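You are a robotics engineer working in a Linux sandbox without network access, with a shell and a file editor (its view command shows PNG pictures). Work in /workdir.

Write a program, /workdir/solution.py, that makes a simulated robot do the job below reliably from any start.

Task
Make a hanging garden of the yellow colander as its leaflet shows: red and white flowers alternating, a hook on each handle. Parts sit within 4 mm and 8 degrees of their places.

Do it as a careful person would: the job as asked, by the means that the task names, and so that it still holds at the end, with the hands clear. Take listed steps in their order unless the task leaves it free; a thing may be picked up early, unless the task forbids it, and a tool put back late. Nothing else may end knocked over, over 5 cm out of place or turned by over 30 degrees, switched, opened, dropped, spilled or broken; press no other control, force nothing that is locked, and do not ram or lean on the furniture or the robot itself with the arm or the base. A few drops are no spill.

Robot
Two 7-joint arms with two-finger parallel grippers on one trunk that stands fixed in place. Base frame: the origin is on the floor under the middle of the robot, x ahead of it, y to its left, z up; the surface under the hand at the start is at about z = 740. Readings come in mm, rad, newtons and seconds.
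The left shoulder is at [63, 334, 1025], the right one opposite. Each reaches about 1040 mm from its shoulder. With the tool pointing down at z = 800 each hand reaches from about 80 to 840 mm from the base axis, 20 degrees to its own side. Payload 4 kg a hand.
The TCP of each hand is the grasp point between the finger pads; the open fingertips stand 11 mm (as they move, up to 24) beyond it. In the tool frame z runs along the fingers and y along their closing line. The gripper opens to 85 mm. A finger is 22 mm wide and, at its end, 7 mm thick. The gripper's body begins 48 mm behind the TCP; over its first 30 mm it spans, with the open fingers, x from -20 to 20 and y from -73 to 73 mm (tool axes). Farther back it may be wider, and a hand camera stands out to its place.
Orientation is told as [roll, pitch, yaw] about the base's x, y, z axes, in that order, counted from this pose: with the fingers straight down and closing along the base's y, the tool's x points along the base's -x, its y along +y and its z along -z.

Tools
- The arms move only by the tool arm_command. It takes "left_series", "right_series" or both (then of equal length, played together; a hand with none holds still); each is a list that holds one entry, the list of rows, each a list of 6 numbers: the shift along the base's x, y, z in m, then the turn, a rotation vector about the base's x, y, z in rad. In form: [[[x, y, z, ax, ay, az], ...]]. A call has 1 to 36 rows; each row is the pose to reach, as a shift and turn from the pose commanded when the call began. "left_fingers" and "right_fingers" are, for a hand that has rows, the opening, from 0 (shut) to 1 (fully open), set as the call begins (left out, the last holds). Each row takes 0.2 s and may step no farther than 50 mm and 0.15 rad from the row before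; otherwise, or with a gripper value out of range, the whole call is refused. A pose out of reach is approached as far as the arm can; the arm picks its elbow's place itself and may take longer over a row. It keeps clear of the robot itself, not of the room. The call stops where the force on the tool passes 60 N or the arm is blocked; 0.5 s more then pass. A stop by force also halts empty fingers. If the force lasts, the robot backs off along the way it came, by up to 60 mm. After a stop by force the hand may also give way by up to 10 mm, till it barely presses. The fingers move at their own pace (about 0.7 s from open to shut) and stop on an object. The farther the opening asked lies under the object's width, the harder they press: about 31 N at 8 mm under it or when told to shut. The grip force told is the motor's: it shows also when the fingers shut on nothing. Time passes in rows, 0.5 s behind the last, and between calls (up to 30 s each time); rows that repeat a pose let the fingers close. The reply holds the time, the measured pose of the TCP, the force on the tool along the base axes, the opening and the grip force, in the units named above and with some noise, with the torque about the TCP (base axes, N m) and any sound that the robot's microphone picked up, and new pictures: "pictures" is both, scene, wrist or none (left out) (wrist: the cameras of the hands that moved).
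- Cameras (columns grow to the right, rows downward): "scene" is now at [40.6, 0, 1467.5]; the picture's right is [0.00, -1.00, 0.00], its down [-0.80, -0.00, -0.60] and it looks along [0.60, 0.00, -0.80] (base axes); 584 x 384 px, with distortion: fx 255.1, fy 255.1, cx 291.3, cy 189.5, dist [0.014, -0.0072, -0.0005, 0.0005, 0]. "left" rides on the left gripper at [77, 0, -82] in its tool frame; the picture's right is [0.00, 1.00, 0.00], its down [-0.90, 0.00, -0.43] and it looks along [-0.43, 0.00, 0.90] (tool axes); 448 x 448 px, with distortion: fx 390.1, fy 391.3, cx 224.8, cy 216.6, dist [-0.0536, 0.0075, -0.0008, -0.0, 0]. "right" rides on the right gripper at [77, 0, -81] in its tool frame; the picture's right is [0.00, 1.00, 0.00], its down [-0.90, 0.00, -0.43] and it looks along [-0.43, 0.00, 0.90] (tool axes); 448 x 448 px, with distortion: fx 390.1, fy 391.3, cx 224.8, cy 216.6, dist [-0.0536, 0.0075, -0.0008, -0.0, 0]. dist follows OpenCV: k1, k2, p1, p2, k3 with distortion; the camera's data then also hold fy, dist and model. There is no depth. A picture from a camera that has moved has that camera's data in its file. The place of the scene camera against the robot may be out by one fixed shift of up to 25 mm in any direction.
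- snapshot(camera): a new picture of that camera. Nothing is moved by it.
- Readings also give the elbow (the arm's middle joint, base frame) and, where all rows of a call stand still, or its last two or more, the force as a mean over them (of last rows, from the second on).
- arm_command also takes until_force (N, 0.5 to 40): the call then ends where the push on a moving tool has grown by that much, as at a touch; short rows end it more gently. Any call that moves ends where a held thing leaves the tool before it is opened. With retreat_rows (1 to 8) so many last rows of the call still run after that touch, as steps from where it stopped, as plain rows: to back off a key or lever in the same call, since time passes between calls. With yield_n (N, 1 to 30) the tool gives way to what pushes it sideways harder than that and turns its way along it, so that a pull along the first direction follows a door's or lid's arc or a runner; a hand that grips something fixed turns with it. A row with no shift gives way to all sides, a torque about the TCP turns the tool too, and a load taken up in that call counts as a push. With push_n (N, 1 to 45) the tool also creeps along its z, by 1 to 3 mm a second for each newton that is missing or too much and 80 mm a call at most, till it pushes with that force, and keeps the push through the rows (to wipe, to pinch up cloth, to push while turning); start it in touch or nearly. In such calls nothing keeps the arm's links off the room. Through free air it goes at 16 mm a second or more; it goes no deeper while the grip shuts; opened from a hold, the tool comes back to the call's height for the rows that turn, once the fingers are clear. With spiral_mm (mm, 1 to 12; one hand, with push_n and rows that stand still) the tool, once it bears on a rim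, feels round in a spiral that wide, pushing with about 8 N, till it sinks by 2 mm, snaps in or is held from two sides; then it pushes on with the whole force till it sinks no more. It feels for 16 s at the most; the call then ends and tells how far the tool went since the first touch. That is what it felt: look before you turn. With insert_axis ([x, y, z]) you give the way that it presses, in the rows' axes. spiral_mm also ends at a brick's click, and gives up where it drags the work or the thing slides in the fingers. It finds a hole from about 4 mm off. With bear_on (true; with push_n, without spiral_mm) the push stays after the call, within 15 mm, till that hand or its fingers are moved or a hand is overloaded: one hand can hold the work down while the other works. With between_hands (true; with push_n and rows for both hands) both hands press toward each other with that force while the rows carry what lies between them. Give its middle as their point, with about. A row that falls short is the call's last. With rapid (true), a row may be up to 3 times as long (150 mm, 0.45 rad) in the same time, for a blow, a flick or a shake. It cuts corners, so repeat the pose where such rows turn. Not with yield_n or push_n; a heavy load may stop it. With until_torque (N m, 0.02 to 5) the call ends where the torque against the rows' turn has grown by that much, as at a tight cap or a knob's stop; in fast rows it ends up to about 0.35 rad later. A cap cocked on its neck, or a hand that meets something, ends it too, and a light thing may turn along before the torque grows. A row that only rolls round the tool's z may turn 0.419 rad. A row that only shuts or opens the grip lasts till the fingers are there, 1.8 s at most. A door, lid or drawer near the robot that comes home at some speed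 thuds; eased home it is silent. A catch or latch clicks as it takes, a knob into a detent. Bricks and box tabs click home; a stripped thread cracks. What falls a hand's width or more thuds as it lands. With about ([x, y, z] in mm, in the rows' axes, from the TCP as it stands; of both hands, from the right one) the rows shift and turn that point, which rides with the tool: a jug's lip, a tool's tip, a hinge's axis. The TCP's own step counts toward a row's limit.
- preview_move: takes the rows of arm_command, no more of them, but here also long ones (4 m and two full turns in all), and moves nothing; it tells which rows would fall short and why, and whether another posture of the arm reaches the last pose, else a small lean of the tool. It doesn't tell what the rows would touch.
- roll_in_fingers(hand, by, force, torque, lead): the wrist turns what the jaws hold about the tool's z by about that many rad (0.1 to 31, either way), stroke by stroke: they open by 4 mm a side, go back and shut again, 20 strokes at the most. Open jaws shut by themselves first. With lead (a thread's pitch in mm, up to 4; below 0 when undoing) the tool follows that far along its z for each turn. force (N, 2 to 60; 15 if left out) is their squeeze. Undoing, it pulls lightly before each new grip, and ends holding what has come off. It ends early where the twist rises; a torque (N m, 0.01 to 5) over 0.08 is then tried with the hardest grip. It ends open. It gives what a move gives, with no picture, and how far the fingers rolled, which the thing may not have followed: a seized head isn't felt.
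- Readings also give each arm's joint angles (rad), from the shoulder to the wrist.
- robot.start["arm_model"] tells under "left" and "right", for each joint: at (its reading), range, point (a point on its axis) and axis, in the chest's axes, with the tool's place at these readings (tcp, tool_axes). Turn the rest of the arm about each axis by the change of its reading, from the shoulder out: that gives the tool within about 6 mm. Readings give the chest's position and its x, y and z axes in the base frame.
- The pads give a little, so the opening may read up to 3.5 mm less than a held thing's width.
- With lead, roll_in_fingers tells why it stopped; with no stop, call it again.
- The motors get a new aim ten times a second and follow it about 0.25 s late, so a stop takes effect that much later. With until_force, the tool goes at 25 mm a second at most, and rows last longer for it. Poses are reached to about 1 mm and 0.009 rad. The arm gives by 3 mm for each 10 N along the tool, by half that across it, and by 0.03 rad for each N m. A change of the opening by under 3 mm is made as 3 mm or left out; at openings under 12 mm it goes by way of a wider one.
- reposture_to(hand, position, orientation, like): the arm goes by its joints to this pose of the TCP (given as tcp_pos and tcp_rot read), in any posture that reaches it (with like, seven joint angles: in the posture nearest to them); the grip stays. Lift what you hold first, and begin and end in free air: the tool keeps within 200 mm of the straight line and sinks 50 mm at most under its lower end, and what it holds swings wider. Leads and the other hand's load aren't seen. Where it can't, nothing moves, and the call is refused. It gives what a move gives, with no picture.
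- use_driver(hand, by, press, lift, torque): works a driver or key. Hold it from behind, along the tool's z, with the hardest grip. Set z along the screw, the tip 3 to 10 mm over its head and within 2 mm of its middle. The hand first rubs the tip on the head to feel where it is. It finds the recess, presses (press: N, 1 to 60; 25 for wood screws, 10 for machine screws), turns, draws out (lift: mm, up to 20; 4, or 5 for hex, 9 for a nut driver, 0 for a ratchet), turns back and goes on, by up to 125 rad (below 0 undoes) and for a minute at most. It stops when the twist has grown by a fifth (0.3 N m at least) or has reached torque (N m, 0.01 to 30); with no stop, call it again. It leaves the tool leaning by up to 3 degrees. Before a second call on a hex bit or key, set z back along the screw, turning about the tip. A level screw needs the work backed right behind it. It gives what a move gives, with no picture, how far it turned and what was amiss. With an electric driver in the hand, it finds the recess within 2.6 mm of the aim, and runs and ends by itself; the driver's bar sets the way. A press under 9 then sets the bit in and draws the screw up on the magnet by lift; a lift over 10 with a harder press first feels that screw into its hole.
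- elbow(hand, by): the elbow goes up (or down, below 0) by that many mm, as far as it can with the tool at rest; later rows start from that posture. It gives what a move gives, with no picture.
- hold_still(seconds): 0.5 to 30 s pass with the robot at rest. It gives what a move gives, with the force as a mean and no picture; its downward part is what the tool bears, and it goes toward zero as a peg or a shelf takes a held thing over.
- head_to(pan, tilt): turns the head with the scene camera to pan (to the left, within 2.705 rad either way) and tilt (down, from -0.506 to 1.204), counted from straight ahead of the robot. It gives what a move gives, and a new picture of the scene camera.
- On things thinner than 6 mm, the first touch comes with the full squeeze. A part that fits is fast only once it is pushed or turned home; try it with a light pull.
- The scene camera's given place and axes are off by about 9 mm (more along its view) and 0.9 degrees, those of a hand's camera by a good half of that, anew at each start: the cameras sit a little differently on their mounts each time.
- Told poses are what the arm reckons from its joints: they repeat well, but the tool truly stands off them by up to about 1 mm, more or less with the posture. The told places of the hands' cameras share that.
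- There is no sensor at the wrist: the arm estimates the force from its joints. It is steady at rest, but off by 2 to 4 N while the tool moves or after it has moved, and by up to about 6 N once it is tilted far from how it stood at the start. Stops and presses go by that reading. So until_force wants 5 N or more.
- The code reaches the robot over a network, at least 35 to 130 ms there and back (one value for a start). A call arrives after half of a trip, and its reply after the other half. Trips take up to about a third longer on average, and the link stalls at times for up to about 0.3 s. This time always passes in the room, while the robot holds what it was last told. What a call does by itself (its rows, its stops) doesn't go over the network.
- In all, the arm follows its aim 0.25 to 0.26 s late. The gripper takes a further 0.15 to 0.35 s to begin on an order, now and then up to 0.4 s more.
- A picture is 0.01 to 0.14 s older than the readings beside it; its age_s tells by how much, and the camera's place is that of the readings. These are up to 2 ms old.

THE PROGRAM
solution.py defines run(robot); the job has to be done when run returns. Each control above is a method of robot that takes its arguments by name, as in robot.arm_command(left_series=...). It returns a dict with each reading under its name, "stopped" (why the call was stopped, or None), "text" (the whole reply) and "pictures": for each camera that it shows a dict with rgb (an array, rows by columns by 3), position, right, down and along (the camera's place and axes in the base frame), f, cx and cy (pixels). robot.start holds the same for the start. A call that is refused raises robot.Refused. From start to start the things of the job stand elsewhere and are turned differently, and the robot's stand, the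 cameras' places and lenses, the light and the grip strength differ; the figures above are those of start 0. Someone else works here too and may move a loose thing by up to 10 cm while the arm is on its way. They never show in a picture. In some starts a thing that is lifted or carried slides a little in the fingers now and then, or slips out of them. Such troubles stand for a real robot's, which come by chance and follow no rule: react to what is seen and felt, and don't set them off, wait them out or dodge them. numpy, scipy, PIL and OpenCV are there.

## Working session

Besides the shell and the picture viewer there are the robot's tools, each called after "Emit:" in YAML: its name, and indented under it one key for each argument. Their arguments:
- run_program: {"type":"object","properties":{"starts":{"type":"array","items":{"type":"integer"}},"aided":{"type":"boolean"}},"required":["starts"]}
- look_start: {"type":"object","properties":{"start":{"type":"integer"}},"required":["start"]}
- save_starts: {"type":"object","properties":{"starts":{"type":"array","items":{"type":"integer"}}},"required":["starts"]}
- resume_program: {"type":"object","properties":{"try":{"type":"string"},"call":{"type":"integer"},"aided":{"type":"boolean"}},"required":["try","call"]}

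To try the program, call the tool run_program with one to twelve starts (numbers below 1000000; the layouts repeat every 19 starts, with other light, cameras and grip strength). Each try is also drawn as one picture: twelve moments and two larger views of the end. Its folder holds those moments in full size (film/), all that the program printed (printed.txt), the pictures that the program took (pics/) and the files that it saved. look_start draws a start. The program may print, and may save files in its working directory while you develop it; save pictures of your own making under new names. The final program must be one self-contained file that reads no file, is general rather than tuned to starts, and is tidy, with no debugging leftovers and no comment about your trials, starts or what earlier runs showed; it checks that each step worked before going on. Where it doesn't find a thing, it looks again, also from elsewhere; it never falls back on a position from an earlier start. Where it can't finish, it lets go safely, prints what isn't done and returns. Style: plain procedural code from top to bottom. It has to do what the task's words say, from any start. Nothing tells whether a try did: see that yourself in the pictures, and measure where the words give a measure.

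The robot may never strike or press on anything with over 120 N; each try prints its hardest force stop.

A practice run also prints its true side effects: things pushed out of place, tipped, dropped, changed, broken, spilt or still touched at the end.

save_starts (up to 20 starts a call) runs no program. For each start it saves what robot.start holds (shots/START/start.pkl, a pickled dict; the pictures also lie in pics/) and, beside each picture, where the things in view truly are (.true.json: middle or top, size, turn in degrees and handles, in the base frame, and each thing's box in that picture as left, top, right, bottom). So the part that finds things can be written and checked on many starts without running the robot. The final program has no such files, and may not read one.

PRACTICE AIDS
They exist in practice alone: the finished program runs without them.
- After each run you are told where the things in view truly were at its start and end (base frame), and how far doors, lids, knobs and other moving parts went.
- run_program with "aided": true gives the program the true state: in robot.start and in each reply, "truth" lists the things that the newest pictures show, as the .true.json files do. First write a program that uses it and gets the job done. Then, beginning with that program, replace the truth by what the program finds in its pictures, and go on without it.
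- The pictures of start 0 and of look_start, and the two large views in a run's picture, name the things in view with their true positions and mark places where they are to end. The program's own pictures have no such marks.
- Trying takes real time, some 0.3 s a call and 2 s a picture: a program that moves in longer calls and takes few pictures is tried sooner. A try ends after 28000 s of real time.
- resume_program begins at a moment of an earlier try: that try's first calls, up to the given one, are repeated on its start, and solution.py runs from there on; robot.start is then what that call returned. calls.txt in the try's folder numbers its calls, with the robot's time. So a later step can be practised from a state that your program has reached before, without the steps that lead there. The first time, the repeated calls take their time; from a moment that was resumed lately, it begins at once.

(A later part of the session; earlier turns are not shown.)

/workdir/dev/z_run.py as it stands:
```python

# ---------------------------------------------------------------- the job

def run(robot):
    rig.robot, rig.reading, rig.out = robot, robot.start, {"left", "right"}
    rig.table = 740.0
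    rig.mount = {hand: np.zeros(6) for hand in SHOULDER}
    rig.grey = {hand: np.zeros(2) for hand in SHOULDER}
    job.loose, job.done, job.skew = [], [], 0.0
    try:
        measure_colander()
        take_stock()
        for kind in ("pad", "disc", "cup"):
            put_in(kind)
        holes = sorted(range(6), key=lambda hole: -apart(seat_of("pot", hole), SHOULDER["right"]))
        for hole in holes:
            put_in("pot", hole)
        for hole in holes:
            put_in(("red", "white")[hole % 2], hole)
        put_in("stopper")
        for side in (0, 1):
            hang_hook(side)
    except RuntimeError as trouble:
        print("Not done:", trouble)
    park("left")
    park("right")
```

View /workdir/v/a.png

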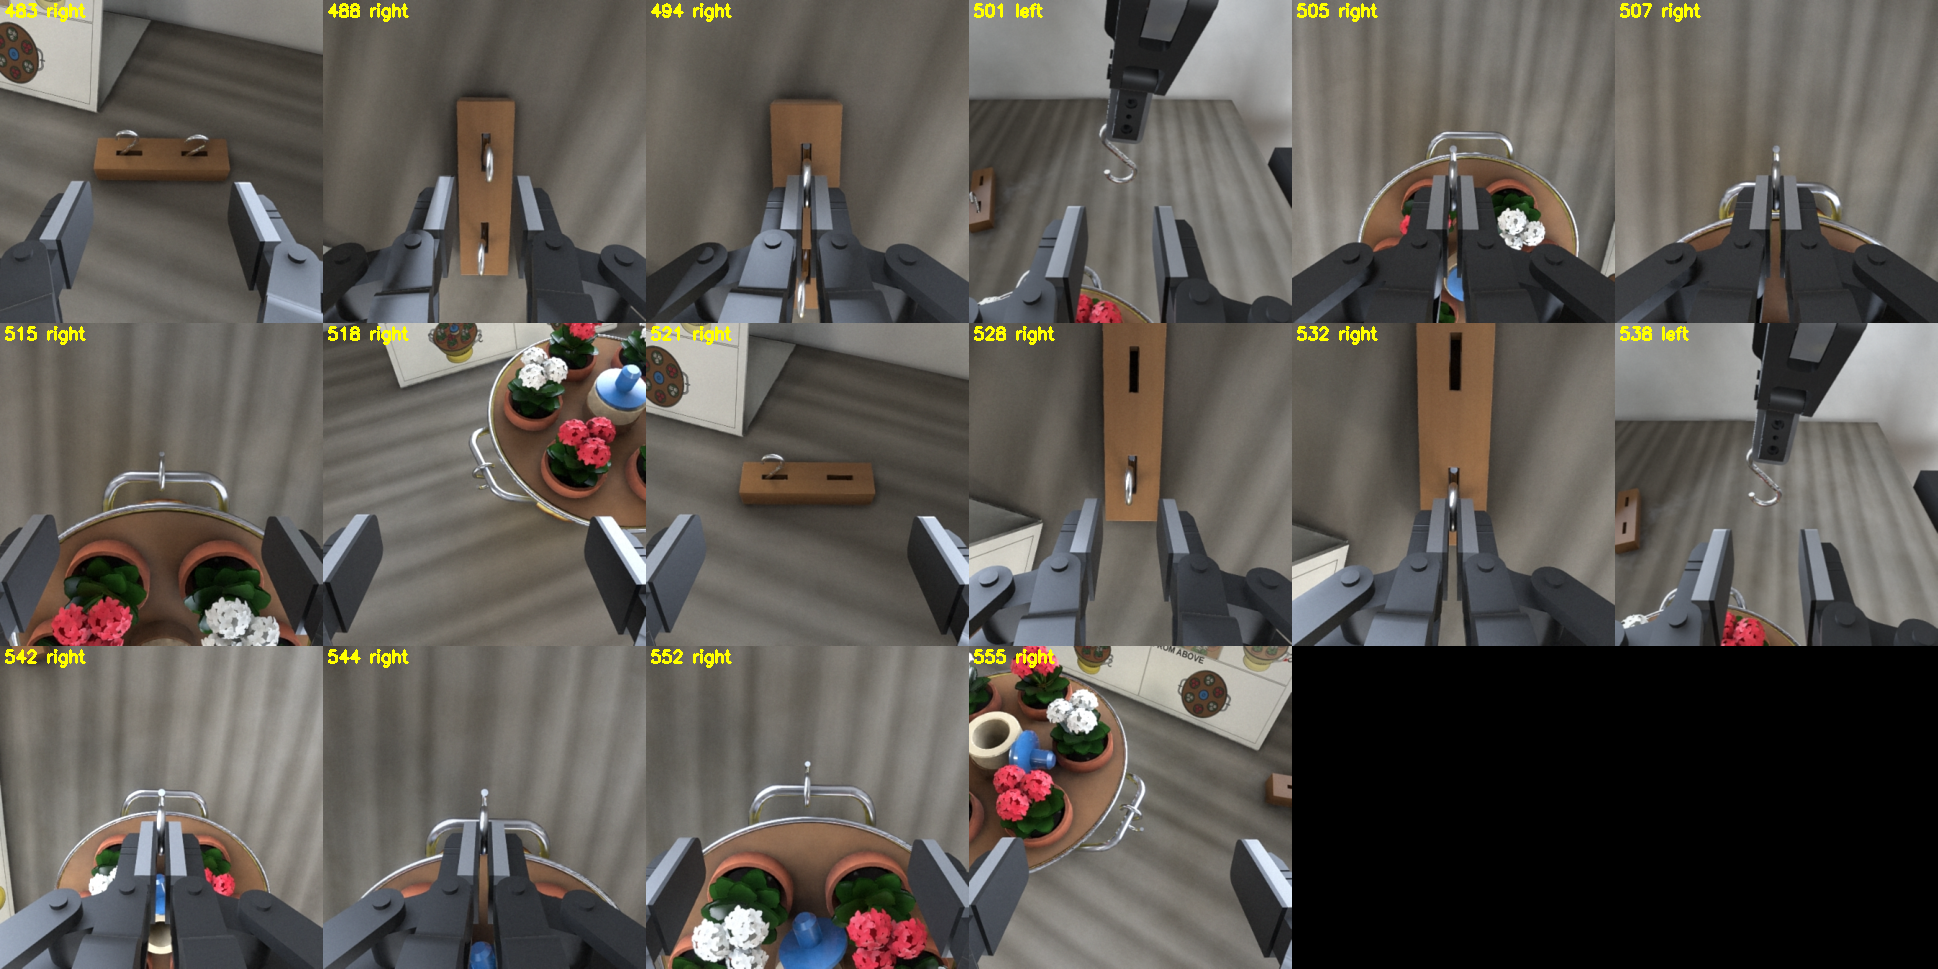

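```bash
cd /workdir; ls; wc -l dev/*.py; cat build.sh; cat dev/a_motion.py
```

```text
__pycache__
ba1.pkl
ba1.py
ba2.pkl
ba2.py
build.sh
cache.pkl
dev
geo.py
ld.py
lf.pkl
lg.py
me.py
me2.py
me3.py
mont.py
old
pics
res.pkl
runs
shots
solution.py
start0
sv.py
t1.py
t2.py
t3.py
t4.py
t5.py
t6.py
t7.py
t8.py
t9.py
tr.py
v
world.pkl
  202 dev/a_motion.py
  126 dev/b_camera.py
  119 dev/c_colander.py
  102 dev/d_parts.py
  176 dev/e_plan.py
  204 dev/f_job.py
  120 dev/g_hooks.py
   40 dev/rec.py
   26 dev/z_run.py
 1115 total
#!/bin/bash
cd /workdir/dev
if [ "$1" = final ]; then cat [a-n]_*.py z_run.py | grep -v '#DEV' > ../solution.py; else cat [a-n]_*.py z_run.py rec.py > ../solution.py; fi
cd ..; python -m py_compile solution.py; wc -l solution.py
"""Build the hanging garden in the yellow colander, in the order of its leaflet.

Lengths are in mm and angles in rad, in the robot's base frame. A hand's attitude is a heading (the
side that its camera is on) and a lean (how far the fingers point that way instead of straight
down), so the closing line is always level.
"""
from types import SimpleNamespace

import cv2
import numpy as np
from scipy import ndimage
from scipy.optimize import least_squares
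from scipy.spatial import cKDTree
from scipy.spatial.transform import Rotation

UP = np.array([0.0, 0.0, 1.0])
SHOULDER = {"left": np.array([60.0, 330.0, 1025.0]), "right": np.array([60.0, -330.0, 1025.0])}
OTHER = {"left": "right", "right": "left"}
UPPER_ARM, FOREARM, WRIST_BACK = 420.8, 314.4, 309.5
MIN_REACH, MAX_REACH = 280.0, 724.0
CAMERA_AT = np.array([77.0, 0.0, -82.0])
CAMERA_ALONG = np.array([-0.43, 0.0, 0.903])
LOOK_DOWN = 0.44

rig = SimpleNamespace()
job = SimpleNamespace()


# ---------------------------------------------------------------- moving the arms

def wrap(angle, period=2 * np.pi):
    return (angle + period / 2) % period - period / 2


def level(angle):
    return np.array([np.cos(angle), np.sin(angle), 0.0])


def bearing(vector):
    return np.arctan2(vector[1], vector[0])


def turn(angle):
    return np.array([level(angle), level(angle + np.pi / 2), UP]).T


def apart(a, b):
    return np.hypot(a[0] - b[0], a[1] - b[1])


def tool_axes(heading, lean):
    ahead = level(heading)
    return np.array([ahead * np.cos(lean) + UP * np.sin(lean), level(heading - np.pi / 2),
                     ahead * np.sin(lean) - UP * np.cos(lean)]).T


def outward(hand, point):
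    return bearing(np.asarray(point)[:2] - SHOULDER[hand][:2])


def unwound(hand, point, heading):
    """The heading that the wrist reaches without turning the camera past the shoulder."""
    return outward(hand, point) + wrap(heading - outward(hand, point))


def tool_frame(hand):
    axes = Rotation.from_euler("xyz", rig.reading[hand + "_tcp_rot"]).as_matrix() @ np.diag([-1.0, 1.0, -1.0])
    return np.array(rig.reading[hand + "_tcp_pos"], float), axes


def tool_pose(hand):
    pos, axes = tool_frame(hand)
    return pos, unwound(hand, pos, np.arctan2(axes[0, 1], -axes[1, 1])), np.arctan2(axes[2, 0], -axes[2, 2])


def wrist_from_shoulder(hand, pos, heading, lean):
    return pos - WRIST_BACK * tool_axes(heading, lean)[:, 2] - SHOULDER[hand]


def within_reach(hand, pos, heading, lean):
    """The point itself, or the nearest one at that height that the arm reaches."""
    wrist = wrist_from_shoulder(hand, pos, heading, lean)
    limits = np.sqrt(np.maximum(np.array([MIN_REACH, MAX_REACH]) ** 2 - wrist[2] ** 2, 1.0))
    return pos + np.append(wrist[:2], 0.0) * (np.clip(1.0, *limits / np.hypot(*wrist[:2])) - 1)


def elbow_up(hand, pos, heading, lean):
    """Joint angles for a pose with the elbow right above the line from shoulder to wrist."""
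    wrist = wrist_from_shoulder(hand, pos, heading, lean)
    span = np.linalg.norm(wrist)
    bend = np.arccos(np.clip((span ** 2 - UPPER_ARM ** 2 - FOREARM ** 2) / (2 * UPPER_ARM * FOREARM), -1, 1))
    slant = np.arccos(wrist[2] / span) - np.arctan2(FOREARM * np.sin(bend), UPPER_ARM + FOREARM * np.cos(bend))
    forearm = Rotation.from_euler("ZY", [bearing(wrist), slant + bend]).as_matrix()
    tool = forearm.T @ tool_axes(heading, lean) @ turn(np.pi)
    roll = wrap(bearing(tool[:, 2]), np.pi)
    tool = turn(-roll) @ tool
    side = np.sign(SHOULDER[hand][1])
    return np.array([-side * bearing(wrist), slant, 0.0, bend, side * roll, np.arctan2(tool[0, 2], tool[2, 2]),
                     side * np.arctan2(tool[1, 0], tool[1, 1])])


def command(hand, rows, opening=None, **options):
    options[hand + "_series"] = [np.array(rows, float).tolist()]
    if opening is not None:
        options[hand + "_fingers"] = float(np.clip(opening / 85, 0, 1))
    rig.reading = rig.robot.arm_command(**options)
    return rig.reading["stopped"]


def move(hand, pos, heading=None, lean=None, opening=None, step=36.0, settle=1, **options):
    """Go straight to a pose. Returns why the move was stopped, or None."""
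    pos0, heading0, lean0 = tool_pose(hand)
    pos = np.asarray(pos, float)
    heading = heading0 if heading is None else unwound(hand, pos, heading)
    lean = lean0 if lean is None else lean
    angle = np.hypot(heading - heading0, lean - lean0)
    count = int(max(1, np.ceil(np.linalg.norm(pos - pos0) / step), np.ceil(angle / 0.11)))
    if count > 22:
        middle = (heading + heading0) / 2, (lean + lean0) / 2
        return (move(hand, within_reach(hand, (pos + pos0) / 2, *middle), *middle, opening, step, 0, **options)
                or move(hand, pos, heading, lean, None, step, settle, **options))
    axes0 = tool_frame(hand)[1]
    rows = []
    for share in list(np.arange(1, count + 1) / count) + [1.0] * settle:
        attitude = heading0 + (heading - heading0) * share, lean0 + (lean - lean0) * share
        point = within_reach(hand, pos0 + (pos - pos0) * share, *attitude) if share < 1 else pos
        rows.append([*(point - pos0) / 1000, *Rotation.from_matrix(tool_axes(*attitude) @ axes0.T).as_rotvec()])
    return command(hand, rows, opening, **options)


def move_exactly(hand, pos, heading, lean, **options):
    stopped = move(hand, pos, heading, lean, **options)
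    for _ in range(2):
        if not stopped and np.linalg.norm(tool_frame(hand)[0] - pos) > 0.7:
            stopped = move(hand, pos, heading, lean)
    return stopped


def set_fingers(hand, opening):
    command(hand, np.zeros((5, 6)), opening)
    return rig.reading[hand + "_opening"]


def rise(hand, height, **options):
    pos, heading, lean = tool_pose(hand)
    if pos[2] < height - 2:
        return move(hand, within_reach(hand, np.array([pos[0], pos[1], height]), heading, lean), **options)
    return None


def swing(hand, pos, heading, lean):
    """Cross free air by the joints, which keeps the elbow up, in short legs, which keep the way straight."""
    start, goal = np.hstack(tool_pose(hand)), np.hstack([pos, unwound(hand, pos, heading), lean])
    legs = int(max(np.linalg.norm((goal - start)[:3]) / 300, abs(goal - start)[3] / 2.2)) + 1
    for leg in np.linspace(start, goal, legs + 1)[1:]:
        pose = within_reach(hand, leg[:3], *leg[3:]), *leg[3:]
        angles = Rotation.from_matrix(tool_axes(*leg[3:]) @ np.diag([-1.0, 1.0, -1.0])).as_euler("xyz")
        try:
            rig.reading = rig.robot.reposture_to(hand=hand, position=pose[0].tolist(), orientation=angles.tolist(),
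                                                 like=elbow_up(hand, *pose).tolist())
        except rig.robot.Refused:
            log('REFUSED', hand, pose)  #DEV
            move(hand, *pose)
        if rig.reading["stopped"]:
            return rig.reading["stopped"]
    return None


def travel(hand, pos, heading, lean, height):
    """Go up to a safe height and across to above a point."""
    goal = within_reach(hand, np.array([pos[0], pos[1], max(height, pos[2])]), heading, lean)
    return rise(hand, height, settle=0) or swing(hand, goal, heading, lean)


def reaches(hand, pos, heading, lean):
    limits = np.array(rig.robot.start["arm_model"][hand]["range"])
    angles = elbow_up(hand, pos, heading, lean)
    return (MIN_REACH <= np.linalg.norm(wrist_from_shoulder(hand, pos, heading, lean)) <= MAX_REACH
            and (angles > limits[:, 0] + 0.06).all() and (angles < limits[:, 1] - 0.06).all())


def park(hand):
    if hand in rig.out:
        travel(hand, np.array([400.0, np.sign(SHOULDER[hand][1]) * 400.0, 1100.0]), 0.0, 0.0, rig.table + 300)
        rig.out.remove(hand)


def take_turn(hand):
    """Clear the table for one hand."""
    park(OTHER[hand])
    rig.out.add(hand)


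def view(hand, target, distance, spin=0.0, lean=LOOK_DOWN):
    """Take a picture of a point from above with an empty hand."""
    take_turn(hand)
    heading = outward(hand, target) + spin
    pos = target - tool_axes(heading, lean) @ (CAMERA_AT + CAMERA_ALONG * distance)
    pos = within_reach(hand, pos, heading, lean)
    if travel(hand, pos, heading, lean, min(pos[2], rig.table + 260)):
        raise RuntimeError("the %s arm was stopped on its way" % hand)
    return snapshot(hand)
```

```bash
cd /workdir; cat dev/b_camera.py dev/c_colander.py
```

```text
# ---------------------------------------------------------------- cameras

def camera_of(picture, mount):
    """A picture with its camera's place, corrected by the measured error of the mount."""
    axes = Rotation.from_matrix(np.array([picture["right"], picture["down"], picture["along"]]).T).as_matrix()
    lens = np.array([[picture["f"], 0, picture["cx"]], [0, picture["fy"], picture["cy"]], [0, 0, 1.0]])
    return SimpleNamespace(at=picture["position"] + axes @ mount[:3], lens=lens, picture=picture,
                           axes=axes @ Rotation.from_rotvec(mount[3:]).as_matrix(),
                           dist=np.array(picture["dist"], float), rgb=picture["rgb"])


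def snapshot(hand):
    return develop(rig.robot.snapshot(camera=hand)["pictures"][hand], hand)


def develop(picture, hand):
    """A hand camera's picture with its brightness, its tint against the table's grey, and its edges."""
    cam = camera_of(picture, rig.mount[hand])
    cam.hand = hand
    smooth = cv2.GaussianBlur(cam.rgb.astype(np.float32), (0, 0), 1.0) + 8
    cam.bright = smooth.mean(2)
    cam.tint = (np.log(smooth[..., [0, 2]] / smooth[..., [1]]) - rig.grey[hand]).astype(np.float32)
    dx, dy = (cv2.Sobel(np.sqrt(smooth), -1, *order) * 100 for order in ((1, 0), (0, 1)))
    on_edge = cv2.Canny(dx.astype(np.int16), dy.astype(np.int16), 110, 170, L2gradient=True) > 0
    doubled = on_edge * np.minimum(np.hypot(dx, dy).max(2) / 300, 1) * np.exp(1j * np.angle(((dx + 1j * dy) ** 2).sum(2)))
    cam.edges = np.dstack([doubled.real, doubled.imag]).astype(np.float32)
    return cam


def project(cam, points):
    local = (np.asarray(points, float) - cam.at) @ cam.axes
    x, y = np.moveaxis(np.clip(local[..., :2] / np.maximum(local[..., 2:], 1.0), -1.6, 1.6), -1, 0)
    k1, k2, p1, p2, k3 = cam.dist
    r2 = x * x + y * y
    gain = 1 + r2 * (k1 + r2 * (k2 + r2 * k3))
    bent = np.stack([x * gain + 2 * p1 * x * y + p2 * (r2 + 2 * x * x),
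                     y * gain + 2 * p2 * x * y + p1 * (r2 + 2 * y * y)], -1)
    return bent * np.diag(cam.lens)[:2] + cam.lens[:2, 2]


def unproject(cam, pixels, height):
    """Where the rays of pixels reach a height."""
    flat = cv2.undistortPoints(np.asarray(pixels, float).reshape(-1, 1, 2), cam.lens, cam.dist).reshape(-1, 2)
    rays = np.c_[flat, np.ones(len(flat))] @ cam.axes.T
    return cam.at + rays * ((height - cam.at[2]) / np.minimum(rays[:, 2], -0.05))[:, None]


def sample(image, pixels):
    count = pixels.size // 2
    grid = np.resize(pixels.astype(np.float32), (count // 1024 + 1, 1024, 2))
    values = cv2.remap(image.astype(np.float32), grid, None, cv2.INTER_LINEAR, borderMode=cv2.BORDER_CONSTANT)
    return values.reshape(grid.size // 2, -1)[:count].reshape(pixels.shape[:-1] + image.shape[2:])


def blobs(mask, least=1):
    """Masks of the connected parts of a mask, the largest first."""
    count, labels, stats, _ = cv2.connectedComponentsWithStats(mask.astype(np.uint8))
    order = sorted(range(1, count), key=lambda i: -stats[i, 4])
    return [labels == i for i in order if stats[i, 4] >= least]


def middle_of(mask):
    return np.argwhere(mask).mean(0)[::-1]


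def ring(radius, height, centre=(0.0, 0.0), count=24):
    angles = np.arange(count) * 2 * np.pi / count
    return np.c_[centre[0] + radius * np.cos(angles), centre[1] + radius * np.sin(angles), np.full(count, height)]


def lines(corners, count=12):
    return np.array([np.linspace(a, b, count + 2)[1:-1] for a, b in zip(corners, corners[1:])])


def lattice(*ranges):
    return np.stack(np.meshgrid(*ranges, indexing="ij"), -1).reshape(-1, len(ranges))


def posed(curves, places, turns):
    """Copies of some curves at several places, each turned by its rotation vector."""
    turned = curves.reshape(-1, 3) @ Rotation.from_rotvec(turns).as_matrix().transpose(0, 2, 1)
    return (turned + places[:, None]).reshape((-1,) + curves.shape)


def agreement(cam, curves, slack):
    """For each set of curves, the share that runs along edges of the picture, give or take some mm."""
    pixels = project(cam, curves)
    blur = max(0.8, slack * cam.lens[0, 0] / np.linalg.norm(curves.reshape(-1, 3).mean(0) - cam.at))
    field = cv2.GaussianBlur(cam.edges, (0, 0), blur) * blur * 2.3
    field /= np.maximum(1, np.linalg.norm(field, axis=2, keepdims=True))
    dx, dy = np.moveaxis(np.gradient(pixels, axis=-2), -1, 0)
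    seen = sample(field, pixels)
    return ((seen[..., 0] * (dy * dy - dx * dx) - seen[..., 1] * 2 * dx * dy) / (dx * dx + dy * dy + 1e-9)).mean((-1, -2))


def fit_edges(cams, curves_at, start, steps, slack):
    """Search ever finer grids of parameters for the curves that lie best on the pictures' edges."""
    best, offsets = np.array(start, float), lattice(*[np.arange(-2, 3)] * len(start)) * steps
    while True:
        scores = np.mean([agreement(cam, curves_at(best + offsets), max(slack, 0.45)) for cam in cams], 0)
        best = best + offsets[scores.argmax()]
        if slack < 0.15:
            return best, scores.max()
        offsets, slack = offsets * 0.55, slack * 0.55


def fit_pose(cam, curves, place, axes, pivot, freedoms, slack):
    """Fit a thing's pose by steps along some freedoms, each a shift and a turn about a pivot."""
    def poses_at(steps):
        motion = steps @ np.array(freedoms)
        turns = Rotation.from_rotvec(motion[:, 3:])
        return pivot + turns.apply(place - pivot) + motion[:, :3], (turns * Rotation.from_matrix(axes)).as_rotvec()

    steps, score = fit_edges([cam], lambda p: posed(curves, *poses_at(p)), np.zeros(len(freedoms)), 1, slack)
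    places, turns = poses_at(steps[None])
    return places[0], Rotation.from_rotvec(turns[0]).as_matrix(), score


def shift(vector):
    return np.append(vector, np.zeros(3))


def twist(vector):
    return np.append(np.zeros(3), vector)

# ---------------------------------------------------------------- the colander, and the hand cameras' mounts

def drain_holes():
    """The holes of the colander, with x along its handles and z from the table."""
    half = [(72.2, 6.5, 51.4), (75.3, 17.6, 55.7), (81.8, 6.4, 60.5), (81.7, 23.9, 63.8), (88.3, 12.7, 68.8),
            (89.9, 23.9, 74.0), (95.3, 6.4, 77.8), (97.3, 17.6, 83.5), (101.6, 6.5, 89.3)]
    cluster = np.array([(89.2, 0.0, 68.8)] + [(x, side * y, z) for x, y, z in half for side in (1, -1)])
    bottom = ([np.zeros(3)] + [12.8 * level(k * np.pi / 3) for k in range(6)]
              + [25.3 * level(0.258 + k * np.pi / 6) for k in range(12)])
    return np.vstack([np.array(bottom) + 29.6 * UP] + [cluster @ turn(0.151 + k * np.pi / 3).T for k in range(6)])


def dark_dots(cam):
    bright = cv2.GaussianBlur(cam.rgb[..., :2].astype(np.float32).mean(2), (0, 0), 0.8)
    around = cv2.morphologyEx(bright, cv2.MORPH_CLOSE, cv2.getStructuringElement(cv2.MORPH_ELLIPSE, (19, 19)))
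    depth = (around - bright) / np.maximum(around, 50)
    count, labels, stats, _ = cv2.connectedComponentsWithStats(((depth > 0.18) & (around > 70)).astype(np.uint8))
    dots = [i for i in range(1, count) if 4 <= stats[i, 4] <= 220 and max(stats[i, 2:4]) <= 18
            and stats[i, 4] > 0.45 * stats[i, 2] * stats[i, 3]]
    return np.array(ndimage.center_of_mass(np.clip(depth - 0.12, 0, 0.25), labels, dots)).reshape(-1, 2)[:, ::-1]


def vote_for_colander(cam, dots, holes, heights):
    """The place and yaw at which most drain holes fall on dark dots."""
    best, cell = (0, None), 2.5
    for foot in rig.table + np.array(heights):
        seen = np.array([unproject(cam, dots, foot + z)[:, :2] for z in holes[:, 2]])
        for yaw in np.arange(0, np.pi / 3, 0.03):
            origins = (seen - (holes @ turn(yaw).T)[:, None, :2]).reshape(-1, 2)
            corner = np.median(seen[0], axis=0) - 40 * cell
            cells = np.clip((origins - corner) // cell, -4, 83).astype(int) + 4
            votes = np.bincount(cells @ [88, 1], minlength=88 * 88).reshape(88, 88)[1:-1, 1:-1]
            votes = cv2.GaussianBlur(votes.astype(np.float32), (0, 0), 0.8)
            if votes.max() > best[0]:
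                peak = corner + (np.array(np.unravel_index(votes.argmax(), votes.shape)) - 2.5) * cell
                best = (votes.max(), np.array([*peak, foot, 0.0, 0.0, yaw]))
    return best[1]


def spot_colander():
    """Rough place of the largest yellow thing in the head camera."""
    for pan, tilt in ((0.0, 0.95), (0.4, 0.85), (-0.4, 0.85)):
        cam = camera_of(rig.robot.head_to(pan=pan, tilt=tilt)["pictures"]["scene"], np.zeros(6))
        red, green, blue = np.moveaxis(cam.rgb.astype(float), -1, 0)
        yellow = (green > 1.35 * blue + 12) & (green > 0.78 * red) & (red > 0.85 * green)
        for blob in blobs(yellow, least=800)[:1]:
            return unproject(cam, [middle_of(blob)], rig.table + 105)[0] - 105 * UP
    raise RuntimeError("the colander was not found")


def fit_drain_holes(cams, mount, free_mount):
    """The colander's place and yaw, and if asked the camera's mount, from its holes. None if they disagree."""
    holes, enough = drain_holes(), 50 if free_mount else 20
    pairs, start = [], None
    for cam in cams:
        dots = dark_dots(cam)
        if len(dots) < enough:
            continue
        pose = vote_for_colander(cam, dots, holes, np.arange(-24, 25, 8) if free_mount else [0])
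        start = pose[[0, 1, 2, 5]] if start is None else start
        pose[5] = start[3] + wrap(pose[5] - start[3], np.pi / 3)
        for limit in (7.0, 4.0, 2.5, 1.5):
            def pixels_at(p):
                return project(cam, holes @ Rotation.from_euler("xyz", p[3:]).as_matrix().T + p[:3])
            gaps, nearest = cKDTree(dots).query(pixels_at(pose))
            good = gaps < limit
            if good.sum() >= 15:
                pose = least_squares(lambda p: (pixels_at(p)[good] - dots[nearest[good]]).ravel(), pose,
                                     loss="soft_l1", x_scale="jac").x
        if good.sum() >= max(enough, 0.4 * len(dots)):
            pairs.append((cam.picture, holes[good], dots[nearest[good]]))
    if len(pairs) < (4 if free_mount else 1):
        return None

    def misses(p):
        return np.concatenate([(project(camera_of(picture, p[4:] if free_mount else mount),
                                        points @ turn(p[3]).T + p[:3]) - dots).ravel()
                               for picture, points, dots in pairs] + [[0 if free_mount else 2 * (p[2] - rig.table)]])

    fit = least_squares(misses, np.append(start, mount) if free_mount else start, x_scale="jac")
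    return (fit.x[:3], fit.x[3], fit.x[4:]) if fit.fun.std() < 1.5 else None


def calibrate(hand):
    """Measure a hand camera's mount and grey on the colander. Returns the colander's place, yaw and pictures."""
    for _ in range(4):
        park("left")
        park("right")
        middle = spot_colander() + 30 * UP
        side = np.sign(SHOULDER[hand][1])
        cams = [view(hand, middle, distance, side * spin, lean) for distance, spin, lean in
                ((400, 0, 0.44), (290, -1.4, 0.44), (270, -0.5, 0.05), (290, 0, 0.8), (270, 0.6, 0.1), (290, 1.5, 0.44))]
        fit = fit_drain_holes(cams, np.zeros(6), True)
        if fit:
            colours = np.vstack([cam.rgb[:290:4, ::4].reshape(-1, 3) for cam in cams]) + 8.0
            tints = np.log(colours[:, [0, 2]] / colours[:, [1]])
            rig.grey[hand] = np.median(tints[(np.abs(tints).max(1) < 0.35) & (colours.max(1) < 230)], 0)
            rig.mount[hand] = fit[2]
            return fit[0], fit[1], [develop(cam.picture, hand) for cam in cams]
    raise RuntimeError("the colander could not be measured")


def handle_edges():
    """Both edges of each handle's bar and legs, as seen from above."""
    one = np.vstack([lines(np.array([(118.0, -40.0 - e, 126.0), (136.6 + e, -27 - e / 2, 126.0), (136.6 + e, 27 + e / 2, 126.0),
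                                     (118.0, 40.0 + e, 126.0)]), 24) for e in (-3.7, 3.7)])
    return np.vstack([one, one @ turn(np.pi).T])


def measure_colander():
    """Calibrate both hands, and find the table's height and the colander with its handles."""
    first = calibrate("right")[0]
    place, yaw, cams = calibrate("left")
    rig.table = (first[2] + place[2]) / 2
    poses = np.array([(*place[:2], yaw + k * np.pi / 3) for k in range(3)])
    scores = sum(agreement(cam, standing(handle_edges(), poses, rig.table), 1.5) for cam in cams)
    job.at, job.yaw = np.array([*place[:2], rig.table]), poses[scores.argmax(), 2]
    log('colander', job.at, np.degrees(job.yaw), scores)  #DEV
```

```bash
cd /workdir; cat dev/d_parts.py dev/e_plan.py
```

```text
# ---------------------------------------------------------------- the parts, and finding them

def rectangle(half_length, half_width, height, middle=0.0):
    return lines(np.array([(middle + x * half_length, y * half_width, height)
                           for x, y in ((1, 1), (-1, 1), (-1, -1), (1, -1), (1, 1))]), 24)


def thrice(points):
    return np.array([points @ turn(k * 2 * np.pi / 3).T for k in range(3)])


# Seen from above, a part has an outline of edges and a face of its tint, maybe beside darker spots.
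# It is gripped at the height "grip" with the fingertips no lower than "low"; "jaws" are its width,
# the opening to come with and the opening to ask for. Its foot ends "seat" over the table.
HOLES = np.array([77.5 * level(np.pi / 6 + k * np.pi / 3) for k in range(6)])
FLOWER = dict(radius=25, height=96, period=2 * np.pi / 3, least=0.4, outline=thrice(ring(12.1, 87, (11.7, 0), 42)[np.r_[-12:12]]),
              face=thrice(ring(6, 90, (12, 0), 8)).reshape(-1, 3), grip=70, low=55, jaws=(38, 62, 38), seat=94)
PARTS = {kind: SimpleNamespace(**{"period": 0.0, "dark": None, **fields}) for kind, fields in {
    "pad": dict(radius=27, height=20, outline=np.array([ring(27, 20)]), least=0.45, face=ring(17, 20),
                tint=(-0.61, -0.10), spread=(0.3, 0.22), grip=13, low=3, jaws=(54, 72, 47), seat=32),
    "disc": dict(radius=115, height=22, period=np.pi / 3, least=0.4,
                 outline=np.array([ring(114.7, 6.5), ring(26, 22), ring(20.7, 22)] + [ring(24.5, 6.5, hole) for hole in HOLES]),
                 face=np.vstack([ring(42, 6.5, count=12), ring(108, 6.5, count=12)]), tint=(0.25, -0.24),
                 spread=(0.13, 0.13), grip=18, low=9, jaws=(52, 72, 44), seat=124),
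    "cup": dict(radius=25, height=80, outline=np.array([ring(25, 80), ring(15.8, 80)]), least=0.52, face=ring(20.3, 80),
                dark=ring(9, 80, count=8), tint=(0.03, -0.08), spread=(0.1, 0.14), grip=73, low=63, jaws=(50, 68, 41), seat=84),
    "pot": dict(radius=28, height=54, outline=np.array([ring(28.2, 54), ring(23.7, 54)]), least=0.45, face=ring(25, 54),
                tint=(0.5, -0.18), spread=(0.17, 0.14), grip=51, low=41, jaws=(55, 72, 46), seat=90),
    "red": dict(FLOWER, tint=(1.15, 0.26), spread=(0.45, 0.3)),
    "white": dict(FLOWER, tint=(-0.03, 0.04), spread=(0.14, 0.16), dark=thrice(ring(2, 74, (-20, 0), 3)).reshape(-1, 3)),
    "stopper": dict(radius=24, height=33, outline=np.array([ring(23.3, 11), ring(7.8, 33)]), least=0.38, face=ring(15, 11),
                    tint=(-0.47, 0.42), spread=(0.3, 0.22), grip=25, low=14, jaws=(16, 40, 8), seat=155),
    "block": dict(radius=67, height=57, period=np.pi, least=0.38, face=lattice(np.linspace(-55, 55, 8), [-11, 11], [24]),
                  outline=np.vstack([rectangle(65, 18, 24), rectangle(13, 2.7, 24, 32.5)[::2], rectangle(13, 2.7, 24, -32.5)[::2]]),
                  tint=(0.3, -0.3), spread=(0.19, 0.25)),
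}.items()}


def coloured(cam, kind):
    return (np.abs(cam.tint - PARTS[kind].tint) < PARTS[kind].spread).all(2)


def leafy(cam):
    return (cam.tint[..., 0] < -0.2) & (cam.tint[..., 1] < -0.3)


def standing(curves, poses, foot):
    """Curves at poses given as x, y and, where it matters, yaw."""
    return posed(curves, np.c_[poses[:, :2], np.full(len(poses), foot)], poses[:, 2:].sum(1)[:, None] * UP)


def find_upright(kind, cam, foot):
    """Things of a kind that stand at a height, picked by the tint of their face and fitted by their edges."""
    shape, mask = PARTS[kind], coloured(cam, kind)
    if kind == "white":
        reach = np.ones((int(26000 / (cam.at[2] - foot - 60)) | 1, 1))
        mask &= cv2.dilate(cv2.dilate(cv2.erode(leafy(cam).astype(np.uint8), None), reach), reach.T) > 0
    cell = 6.0 if shape.radius > 50 else 3.0
    spots = unproject(cam, np.vstack([np.argwhere(mask)[::5, ::-1], [[224, 224]]]), foot + shape.face[0, 2])[:, :2]
    spots = np.unique(np.round(spots[np.linalg.norm(spots - cam.at[:2], axis=1) < 900] / cell), axis=0) * cell
    poses = np.vstack([np.c_[spots - (turn(yaw) @ shape.face[0])[:2], np.full(len(spots), yaw)]
                       for yaw in np.arange(0, shape.period + 0.01, 0.8 / cell)])[:, :3 if shape.period else 2]

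    def mean_at(image, points):
        return sample(image, project(cam, standing(points, poses, foot))).mean(1) if len(poses) else np.zeros(0)

    poses = poses[mean_at(mask, shape.face[1::5]) > 0.5]
    poses = poses[mean_at(mask, shape.face) > 0.7]
    if shape.dark is not None:
        poses = poses[mean_at(cam.bright, shape.face) > 1.3 * mean_at(cam.bright, shape.dark)]
    found = []
    scores = agreement(cam, standing(shape.outline, poses, foot), cell / 2) if len(poses) else []
    while len(poses) and scores.max() > 0.45 * shape.least:
        pose, score = fit_edges([cam], lambda p: standing(shape.outline, p, foot), poses[scores.argmax()],
                                [cell / 2, cell / 2, 0.3 / cell][:poses.shape[1]], cell / 3)
        if score > shape.least:
            found.append(SimpleNamespace(kind=kind, at=np.array([*pose[:2], foot]), yaw=pose[2:].sum(), score=score))
        others = np.linalg.norm(poses[:, :2] - poses[scores.argmax(), :2], axis=1) > 1.5 * shape.radius
        poses, scores = poses[others], scores[others]
    return found


def leaflet_points(across, heights):
    """Points on the leaflet's sloping board, from the middle of its foot."""
    return np.stack(np.broadcast_arrays(0.56 * np.asarray(heights), across, heights), -1)


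def find_leaflet(cam):
    """Points all over the leaflet's stand, or None if it is not in the picture."""
    corners = leaflet_points([-211, -211, 0, 211, 211, 0, -211], [0, 266, 266, 266, 0, 0, 0])
    curves = np.vstack([lines(corners), lines(leaflet_points(0, [10, 240]))]
                       + [lines(leaflet_points([-202, 0, 202], height)) for height in (85, 163, 240)])
    poses = lattice(np.arange(640, 900, 8), np.arange(-400, 500, 12), np.arange(-0.3, 0.31, 0.05))
    scores = agreement(cam, standing(curves[:, ::2], poses, rig.table), 4)
    pose, score = max((fit_edges([cam], lambda p: standing(curves, p, rig.table), start, [3, 5, 0.02], 2.5)
                       for start in poses[np.argsort(-scores)[:60:4]]), key=lambda fit: fit[1])
    if score < 0.3:
        return None
    board = leaflet_points(*lattice(np.linspace(-212, 212, 31), np.linspace(0, 266, 23)).T)
    sides = lattice(np.linspace(0, 196, 15), [-212, 212], np.linspace(0, 266, 20))
    return standing(np.vstack([board, sides[sides[:, 0] >= 0.56 * sides[:, 2]]]), pose[None], rig.table)[0]

# ---------------------------------------------------------------- what stands where

def column(at, radius, height, lid=True):
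    count = max(8, int(radius * 0.8))
    return at + np.vstack([ring(radius, z, count=count) for z in np.linspace(0, height, int(height / 13) + 2)]
                          + [ring(min(radius / 2, 26), height, count=12)] * lid)


def surface(thing):
    if thing.kind == "block":
        return standing(np.vstack([rectangle(65, 18, 24)[:, ::2], rectangle(45, 3, 57)[:, ::2]]).reshape(-1, 3),
                        np.array([(*thing.at[:2], thing.yaw)]), thing.at[2])[0]
    if thing.kind in ("disc", "stopper"):
        return np.vstack([column(thing.at, PARTS[thing.kind].radius, 10),
                          column(thing.at, PARTS[thing.kind].jaws[0] / 2, PARTS[thing.kind].height)])
    return column(thing.at, PARTS[thing.kind].radius, PARTS[thing.kind].height)


def seat_of(kind, hole=None):
    return job.at + (0 if hole is None else turn(job.yaw + job.skew) @ HOLES[hole]) + PARTS[kind].seat * UP


def colander_surface():
    wall = [ring(radius, z, count=70) for radius, z in ((72, 51), (89, 69), (102, 89), (111, 108), (117, 130))]
    handles = np.vstack([handle_edges()[:, ::5].reshape(-1, 3) * (1, 1, share) for share in (0.3, 0.55, 0.8, 1.03)])
    return job.at + np.vstack(wall + [column(0, 121, 131, False), handles @ turn(job.yaw).T])


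def obstacles(without=None, hole=-1):
    """Points on all that is known to stand about, but for one loose thing or what is planted in one hole."""
    planted = [column(seat_of(kind, k), PARTS[kind].radius, PARTS[kind].height)
               for kind, k in job.done if k != hole and kind not in ("pad", "disc")]
    return np.vstack([job.leaflet, colander_surface()] + planted
                     + [surface(thing) for thing in job.loose if thing is not without])


def note_things(cam, kinds=tuple(PARTS)):
    """Enter the upright things of a picture in the list of loose things, and return them."""
    found = [thing for kind in kinds for thing in find_upright(kind, cam, rig.table) if apart(thing.at, job.at) > 95]
    for thing in sorted(found, key=lambda thing: thing.score):
        job.loose = [old for old in job.loose if apart(old.at, thing.at) > 36 + 40 * (old.kind == thing.kind in ("disc", "block"))]
        job.loose.append(thing)
    return found


def find_clutter(cams):
    """Points that some picture shows as coloured but unknown, and that none shows as bare table."""
    cells = lattice(np.arange(250, 1000, 14), np.arange(-800, 800, 14), rig.table + np.array([30, 60, 90, 120]))
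    coloured_in, bare_in = np.zeros((2, len(cells)))
    for cam in cams:
        tinted = np.abs(cam.tint).max(2) > 0.2
        known = np.zeros(tinted.shape, np.uint8)
        known[260:, :95] = known[260:, 353:] = 1
        for points in [job.leaflet, colander_surface()] + [surface(thing) for thing in job.loose]:
            cv2.fillConvexPoly(known, cv2.convexHull(project(cam, points).astype(np.int32)), 1)
        unknown = cv2.dilate(known, np.ones((17, 17))) == 0
        pixels = project(cam, cells)
        coloured_in += sample(unknown & ndimage.binary_opening(tinted, iterations=2), pixels)
        bare_in += sample(unknown & ~ndimage.binary_dilation(tinted, iterations=3), pixels)
    return cells[(coloured_in > 0.5) & (bare_in < 0.5)]


def survey(hand):
    """Look over one hand's half of the table."""
    stops = {"left": ((470, 150, 0, 0.44), (780, 170, 0, 0.5), (780, 470, 0, 0.55), (470, 480, 0, 0.44)),
             "right": ((430, -70, 0, 0.44), (760, -70, 0, 0.5), (780, -340, 0, 0.55), (780, -560, -0.9, 0.85),
                       (440, -580, -1.5, 0.85), (430, -330, 0, 0.44))}
    take_turn(hand)
    set_fingers(hand, 85)
    cams = []
    for x, y, heading, lean in stops[hand]:
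        cams.append(view(hand, np.array([x, y, rig.table]), 520, heading - outward(hand, (x, y)), lean))
        note_things(cams[-1])
    return cams


def take_stock():
    for across in (0.7 * job.at[1], 200.0, -100.0):
        target = np.array([880.0, across, rig.table + 110])
        job.leaflet = find_leaflet(view("left", target, 560, -outward("left", target), 0.9))
        if job.leaflet is not None:
            break
    else:
        raise RuntimeError("the leaflet was not found")
    job.clutter = find_clutter(survey("right") + survey("left"))
    job.wall = min([-400.0] + [thing.at[1] for thing in job.loose]) - 115
    log('stock', [(t.kind, t.at[:2].round()) for t in job.loose], len(job.clutter))  #DEV


# ---------------------------------------------------------------- choosing how to hold the hand

def fingertip(opening):
    """How far the fingertips stand beyond the TCP."""
    return np.sqrt(57 ** 2 - (opening / 2 - 5) ** 2) - 31.9


def clearance(points, hand, pos, heading, lean, opening):
    """The least room between the hand and some points, at a pose and on the way up from it."""
    tip, half = fingertip(opening), opening / 2
    boxes = np.array([(-11, 11, half + 7, tip - 6, tip), (-11, 11, half + 13, tip - 42, tip - 6),
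                      (-16, 16, half + 32, tip - 75, tip - 42), (-20, 20, 73, -100, -48), (-54, 66, 38, -160, -82),
                      (66, 100, 20, -120, -83), (40, 80, 50, -162, -128), (-50, 50, 50, -370, -160)], np.float32).T[..., None]
    axes, room = tool_axes(heading, lean), 99.0
    for lift in (0, 60, 120, 180):
        place = within_reach(hand, pos + lift * UP, heading, lean)
        if len(points) and (lift == 0 or apart(place, pos) > 1):
            x, y, z = ((points - place) @ axes).astype(np.float32).T
            gaps = (np.maximum(np.maximum(boxes[0] - x, x - boxes[1]), 0) ** 2 + np.maximum(abs(y) - boxes[2], 0) ** 2
                    + np.maximum(np.maximum(boxes[3] - z, z - boxes[4]), 0) ** 2)
            room = min(room, np.sqrt(gaps.min()))
    return room


def best_attitude(hand, pose_at, attitudes, points, opening, lift):
    """Of some (heading, lean) pairs, the one with most room and least twist: (merit, position, heading, lean)."""
    best = (-np.inf, None, None, None)
    middle = pose_at(*attitudes[0])
    points, clutter = (cloud[np.linalg.norm((cloud - middle)[:, :2], axis=1) < 260] for cloud in (points, job.clutter))
    for heading, lean in sorted(attitudes, key=lambda pair: abs(wrap(pair[0] - outward(hand, middle)))):
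        pos, spin = pose_at(heading, lean), abs(wrap(heading - outward(hand, middle)))
        wrist, camera = pos - WRIST_BACK * tool_axes(heading, lean)[:, 2], pos + tool_axes(heading, lean) @ CAMERA_AT
        if (26 - 2 * spin > best[0] and spin < 2.7 and min(wrist[1] - 60, camera[1] - 30) > job.wall
                and all(reaches(hand, pos + up * UP, heading, lean) for up in (0, lift))):
            room = clearance(points, hand, pos, heading, lean, opening)
            merit = (min(room, 18) + min(room, 6) * 4 - 24 - 2 * spin
                     + min(clearance(clutter, hand, pos, heading, lean, opening), 20) * 0.4)
            best = max(best, (merit, pos, heading, lean), key=lambda choice: choice[0])
    return best


def grip_point(shape, foot, heading, lean):
    """Where the TCP goes to hold an upright thing whose foot is at a point."""
    beyond = (shape.grip - shape.low - 11 * np.sin(lean)) / np.cos(lean)
    return foot + shape.grip * UP + tool_axes(heading, lean)[:, 2] * (beyond - fingertip(shape.jaws[0]))


def plan_transfer(thing, seat, hole):
    """The hand and attitude to take a thing with, and the heading to set it down with."""
    shape = PARTS[thing.kind]
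    here, there = obstacles(thing, hole if apart(thing.at, seat) < 30 else -1), obstacles(thing, hole)
    around, plans = np.arange(0, 2 * np.pi, np.pi / 18), []
    for hand in sorted(SHOULDER, key=lambda hand: apart(SHOULDER[hand], thing.at) - 150 * (hand in rig.out)):
        for lean in (0.3, 0.15, 0.45, 0.0, 0.6, 0.72, 0.85):
            take = best_attitude(hand, lambda h, t: grip_point(shape, thing.at, h, t), [(h, lean) for h in around],
                                 here, shape.jaws[1], 90)
            if take[1] is None:
                continue
            headings = take[2] - thing.yaw + job.yaw + around[::6] if thing.kind == "disc" else around
            put = best_attitude(hand, lambda h, t: grip_point(shape, seat, h, t), [(h, lean) for h in headings],
                                there, shape.jaws[0] + 12, 90)
            if put[1] is not None:
                plans.append(SimpleNamespace(merit=take[0] + put[0] - 8 * abs(lean - 0.25), take_merit=take[0], hand=hand,
                                             heading=take[2], lean=lean, put_heading=put[2]))
                if plans[-1].merit > 47:
                    break
        if plans and max(plan.merit for plan in plans) > 35:
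            break
    return max(plans, key=lambda plan: plan.merit, default=None)


def free_spot(near):
    """A bare place on the table that is easy to reach, not far from a point."""
    spots = lattice(np.arange(380, 700, 20), np.arange(max(job.wall + 130, -500), 480, 20), [rig.table])
    room = cKDTree(np.vstack([obstacles(), job.clutter])[:, :2]).query(spots[:, :2])[0]
    room[np.linalg.norm(spots - job.at, axis=1) < 150] = 0
    return spots[np.argmax(np.minimum(room, 120) - 0.08 * np.linalg.norm((spots - near)[:, :2], axis=1))]


def cross(hand, pos, heading, lean, radius=0.0, hang=0.0):
    """Travel to above a point, just clear of all on the way. A load has a radius and hangs below the TCP."""
    take_turn(hand)
    way = np.linspace(tool_frame(hand)[0][:2], pos[:2], 30)
    points = obstacles()
    near = points[cKDTree(way).query(points[:, :2])[0] < max(95, radius + 50), 2]
    return travel(hand, pos, heading, lean, near.max(initial=rig.table + 130) + 35 + max(hang, 35))
```

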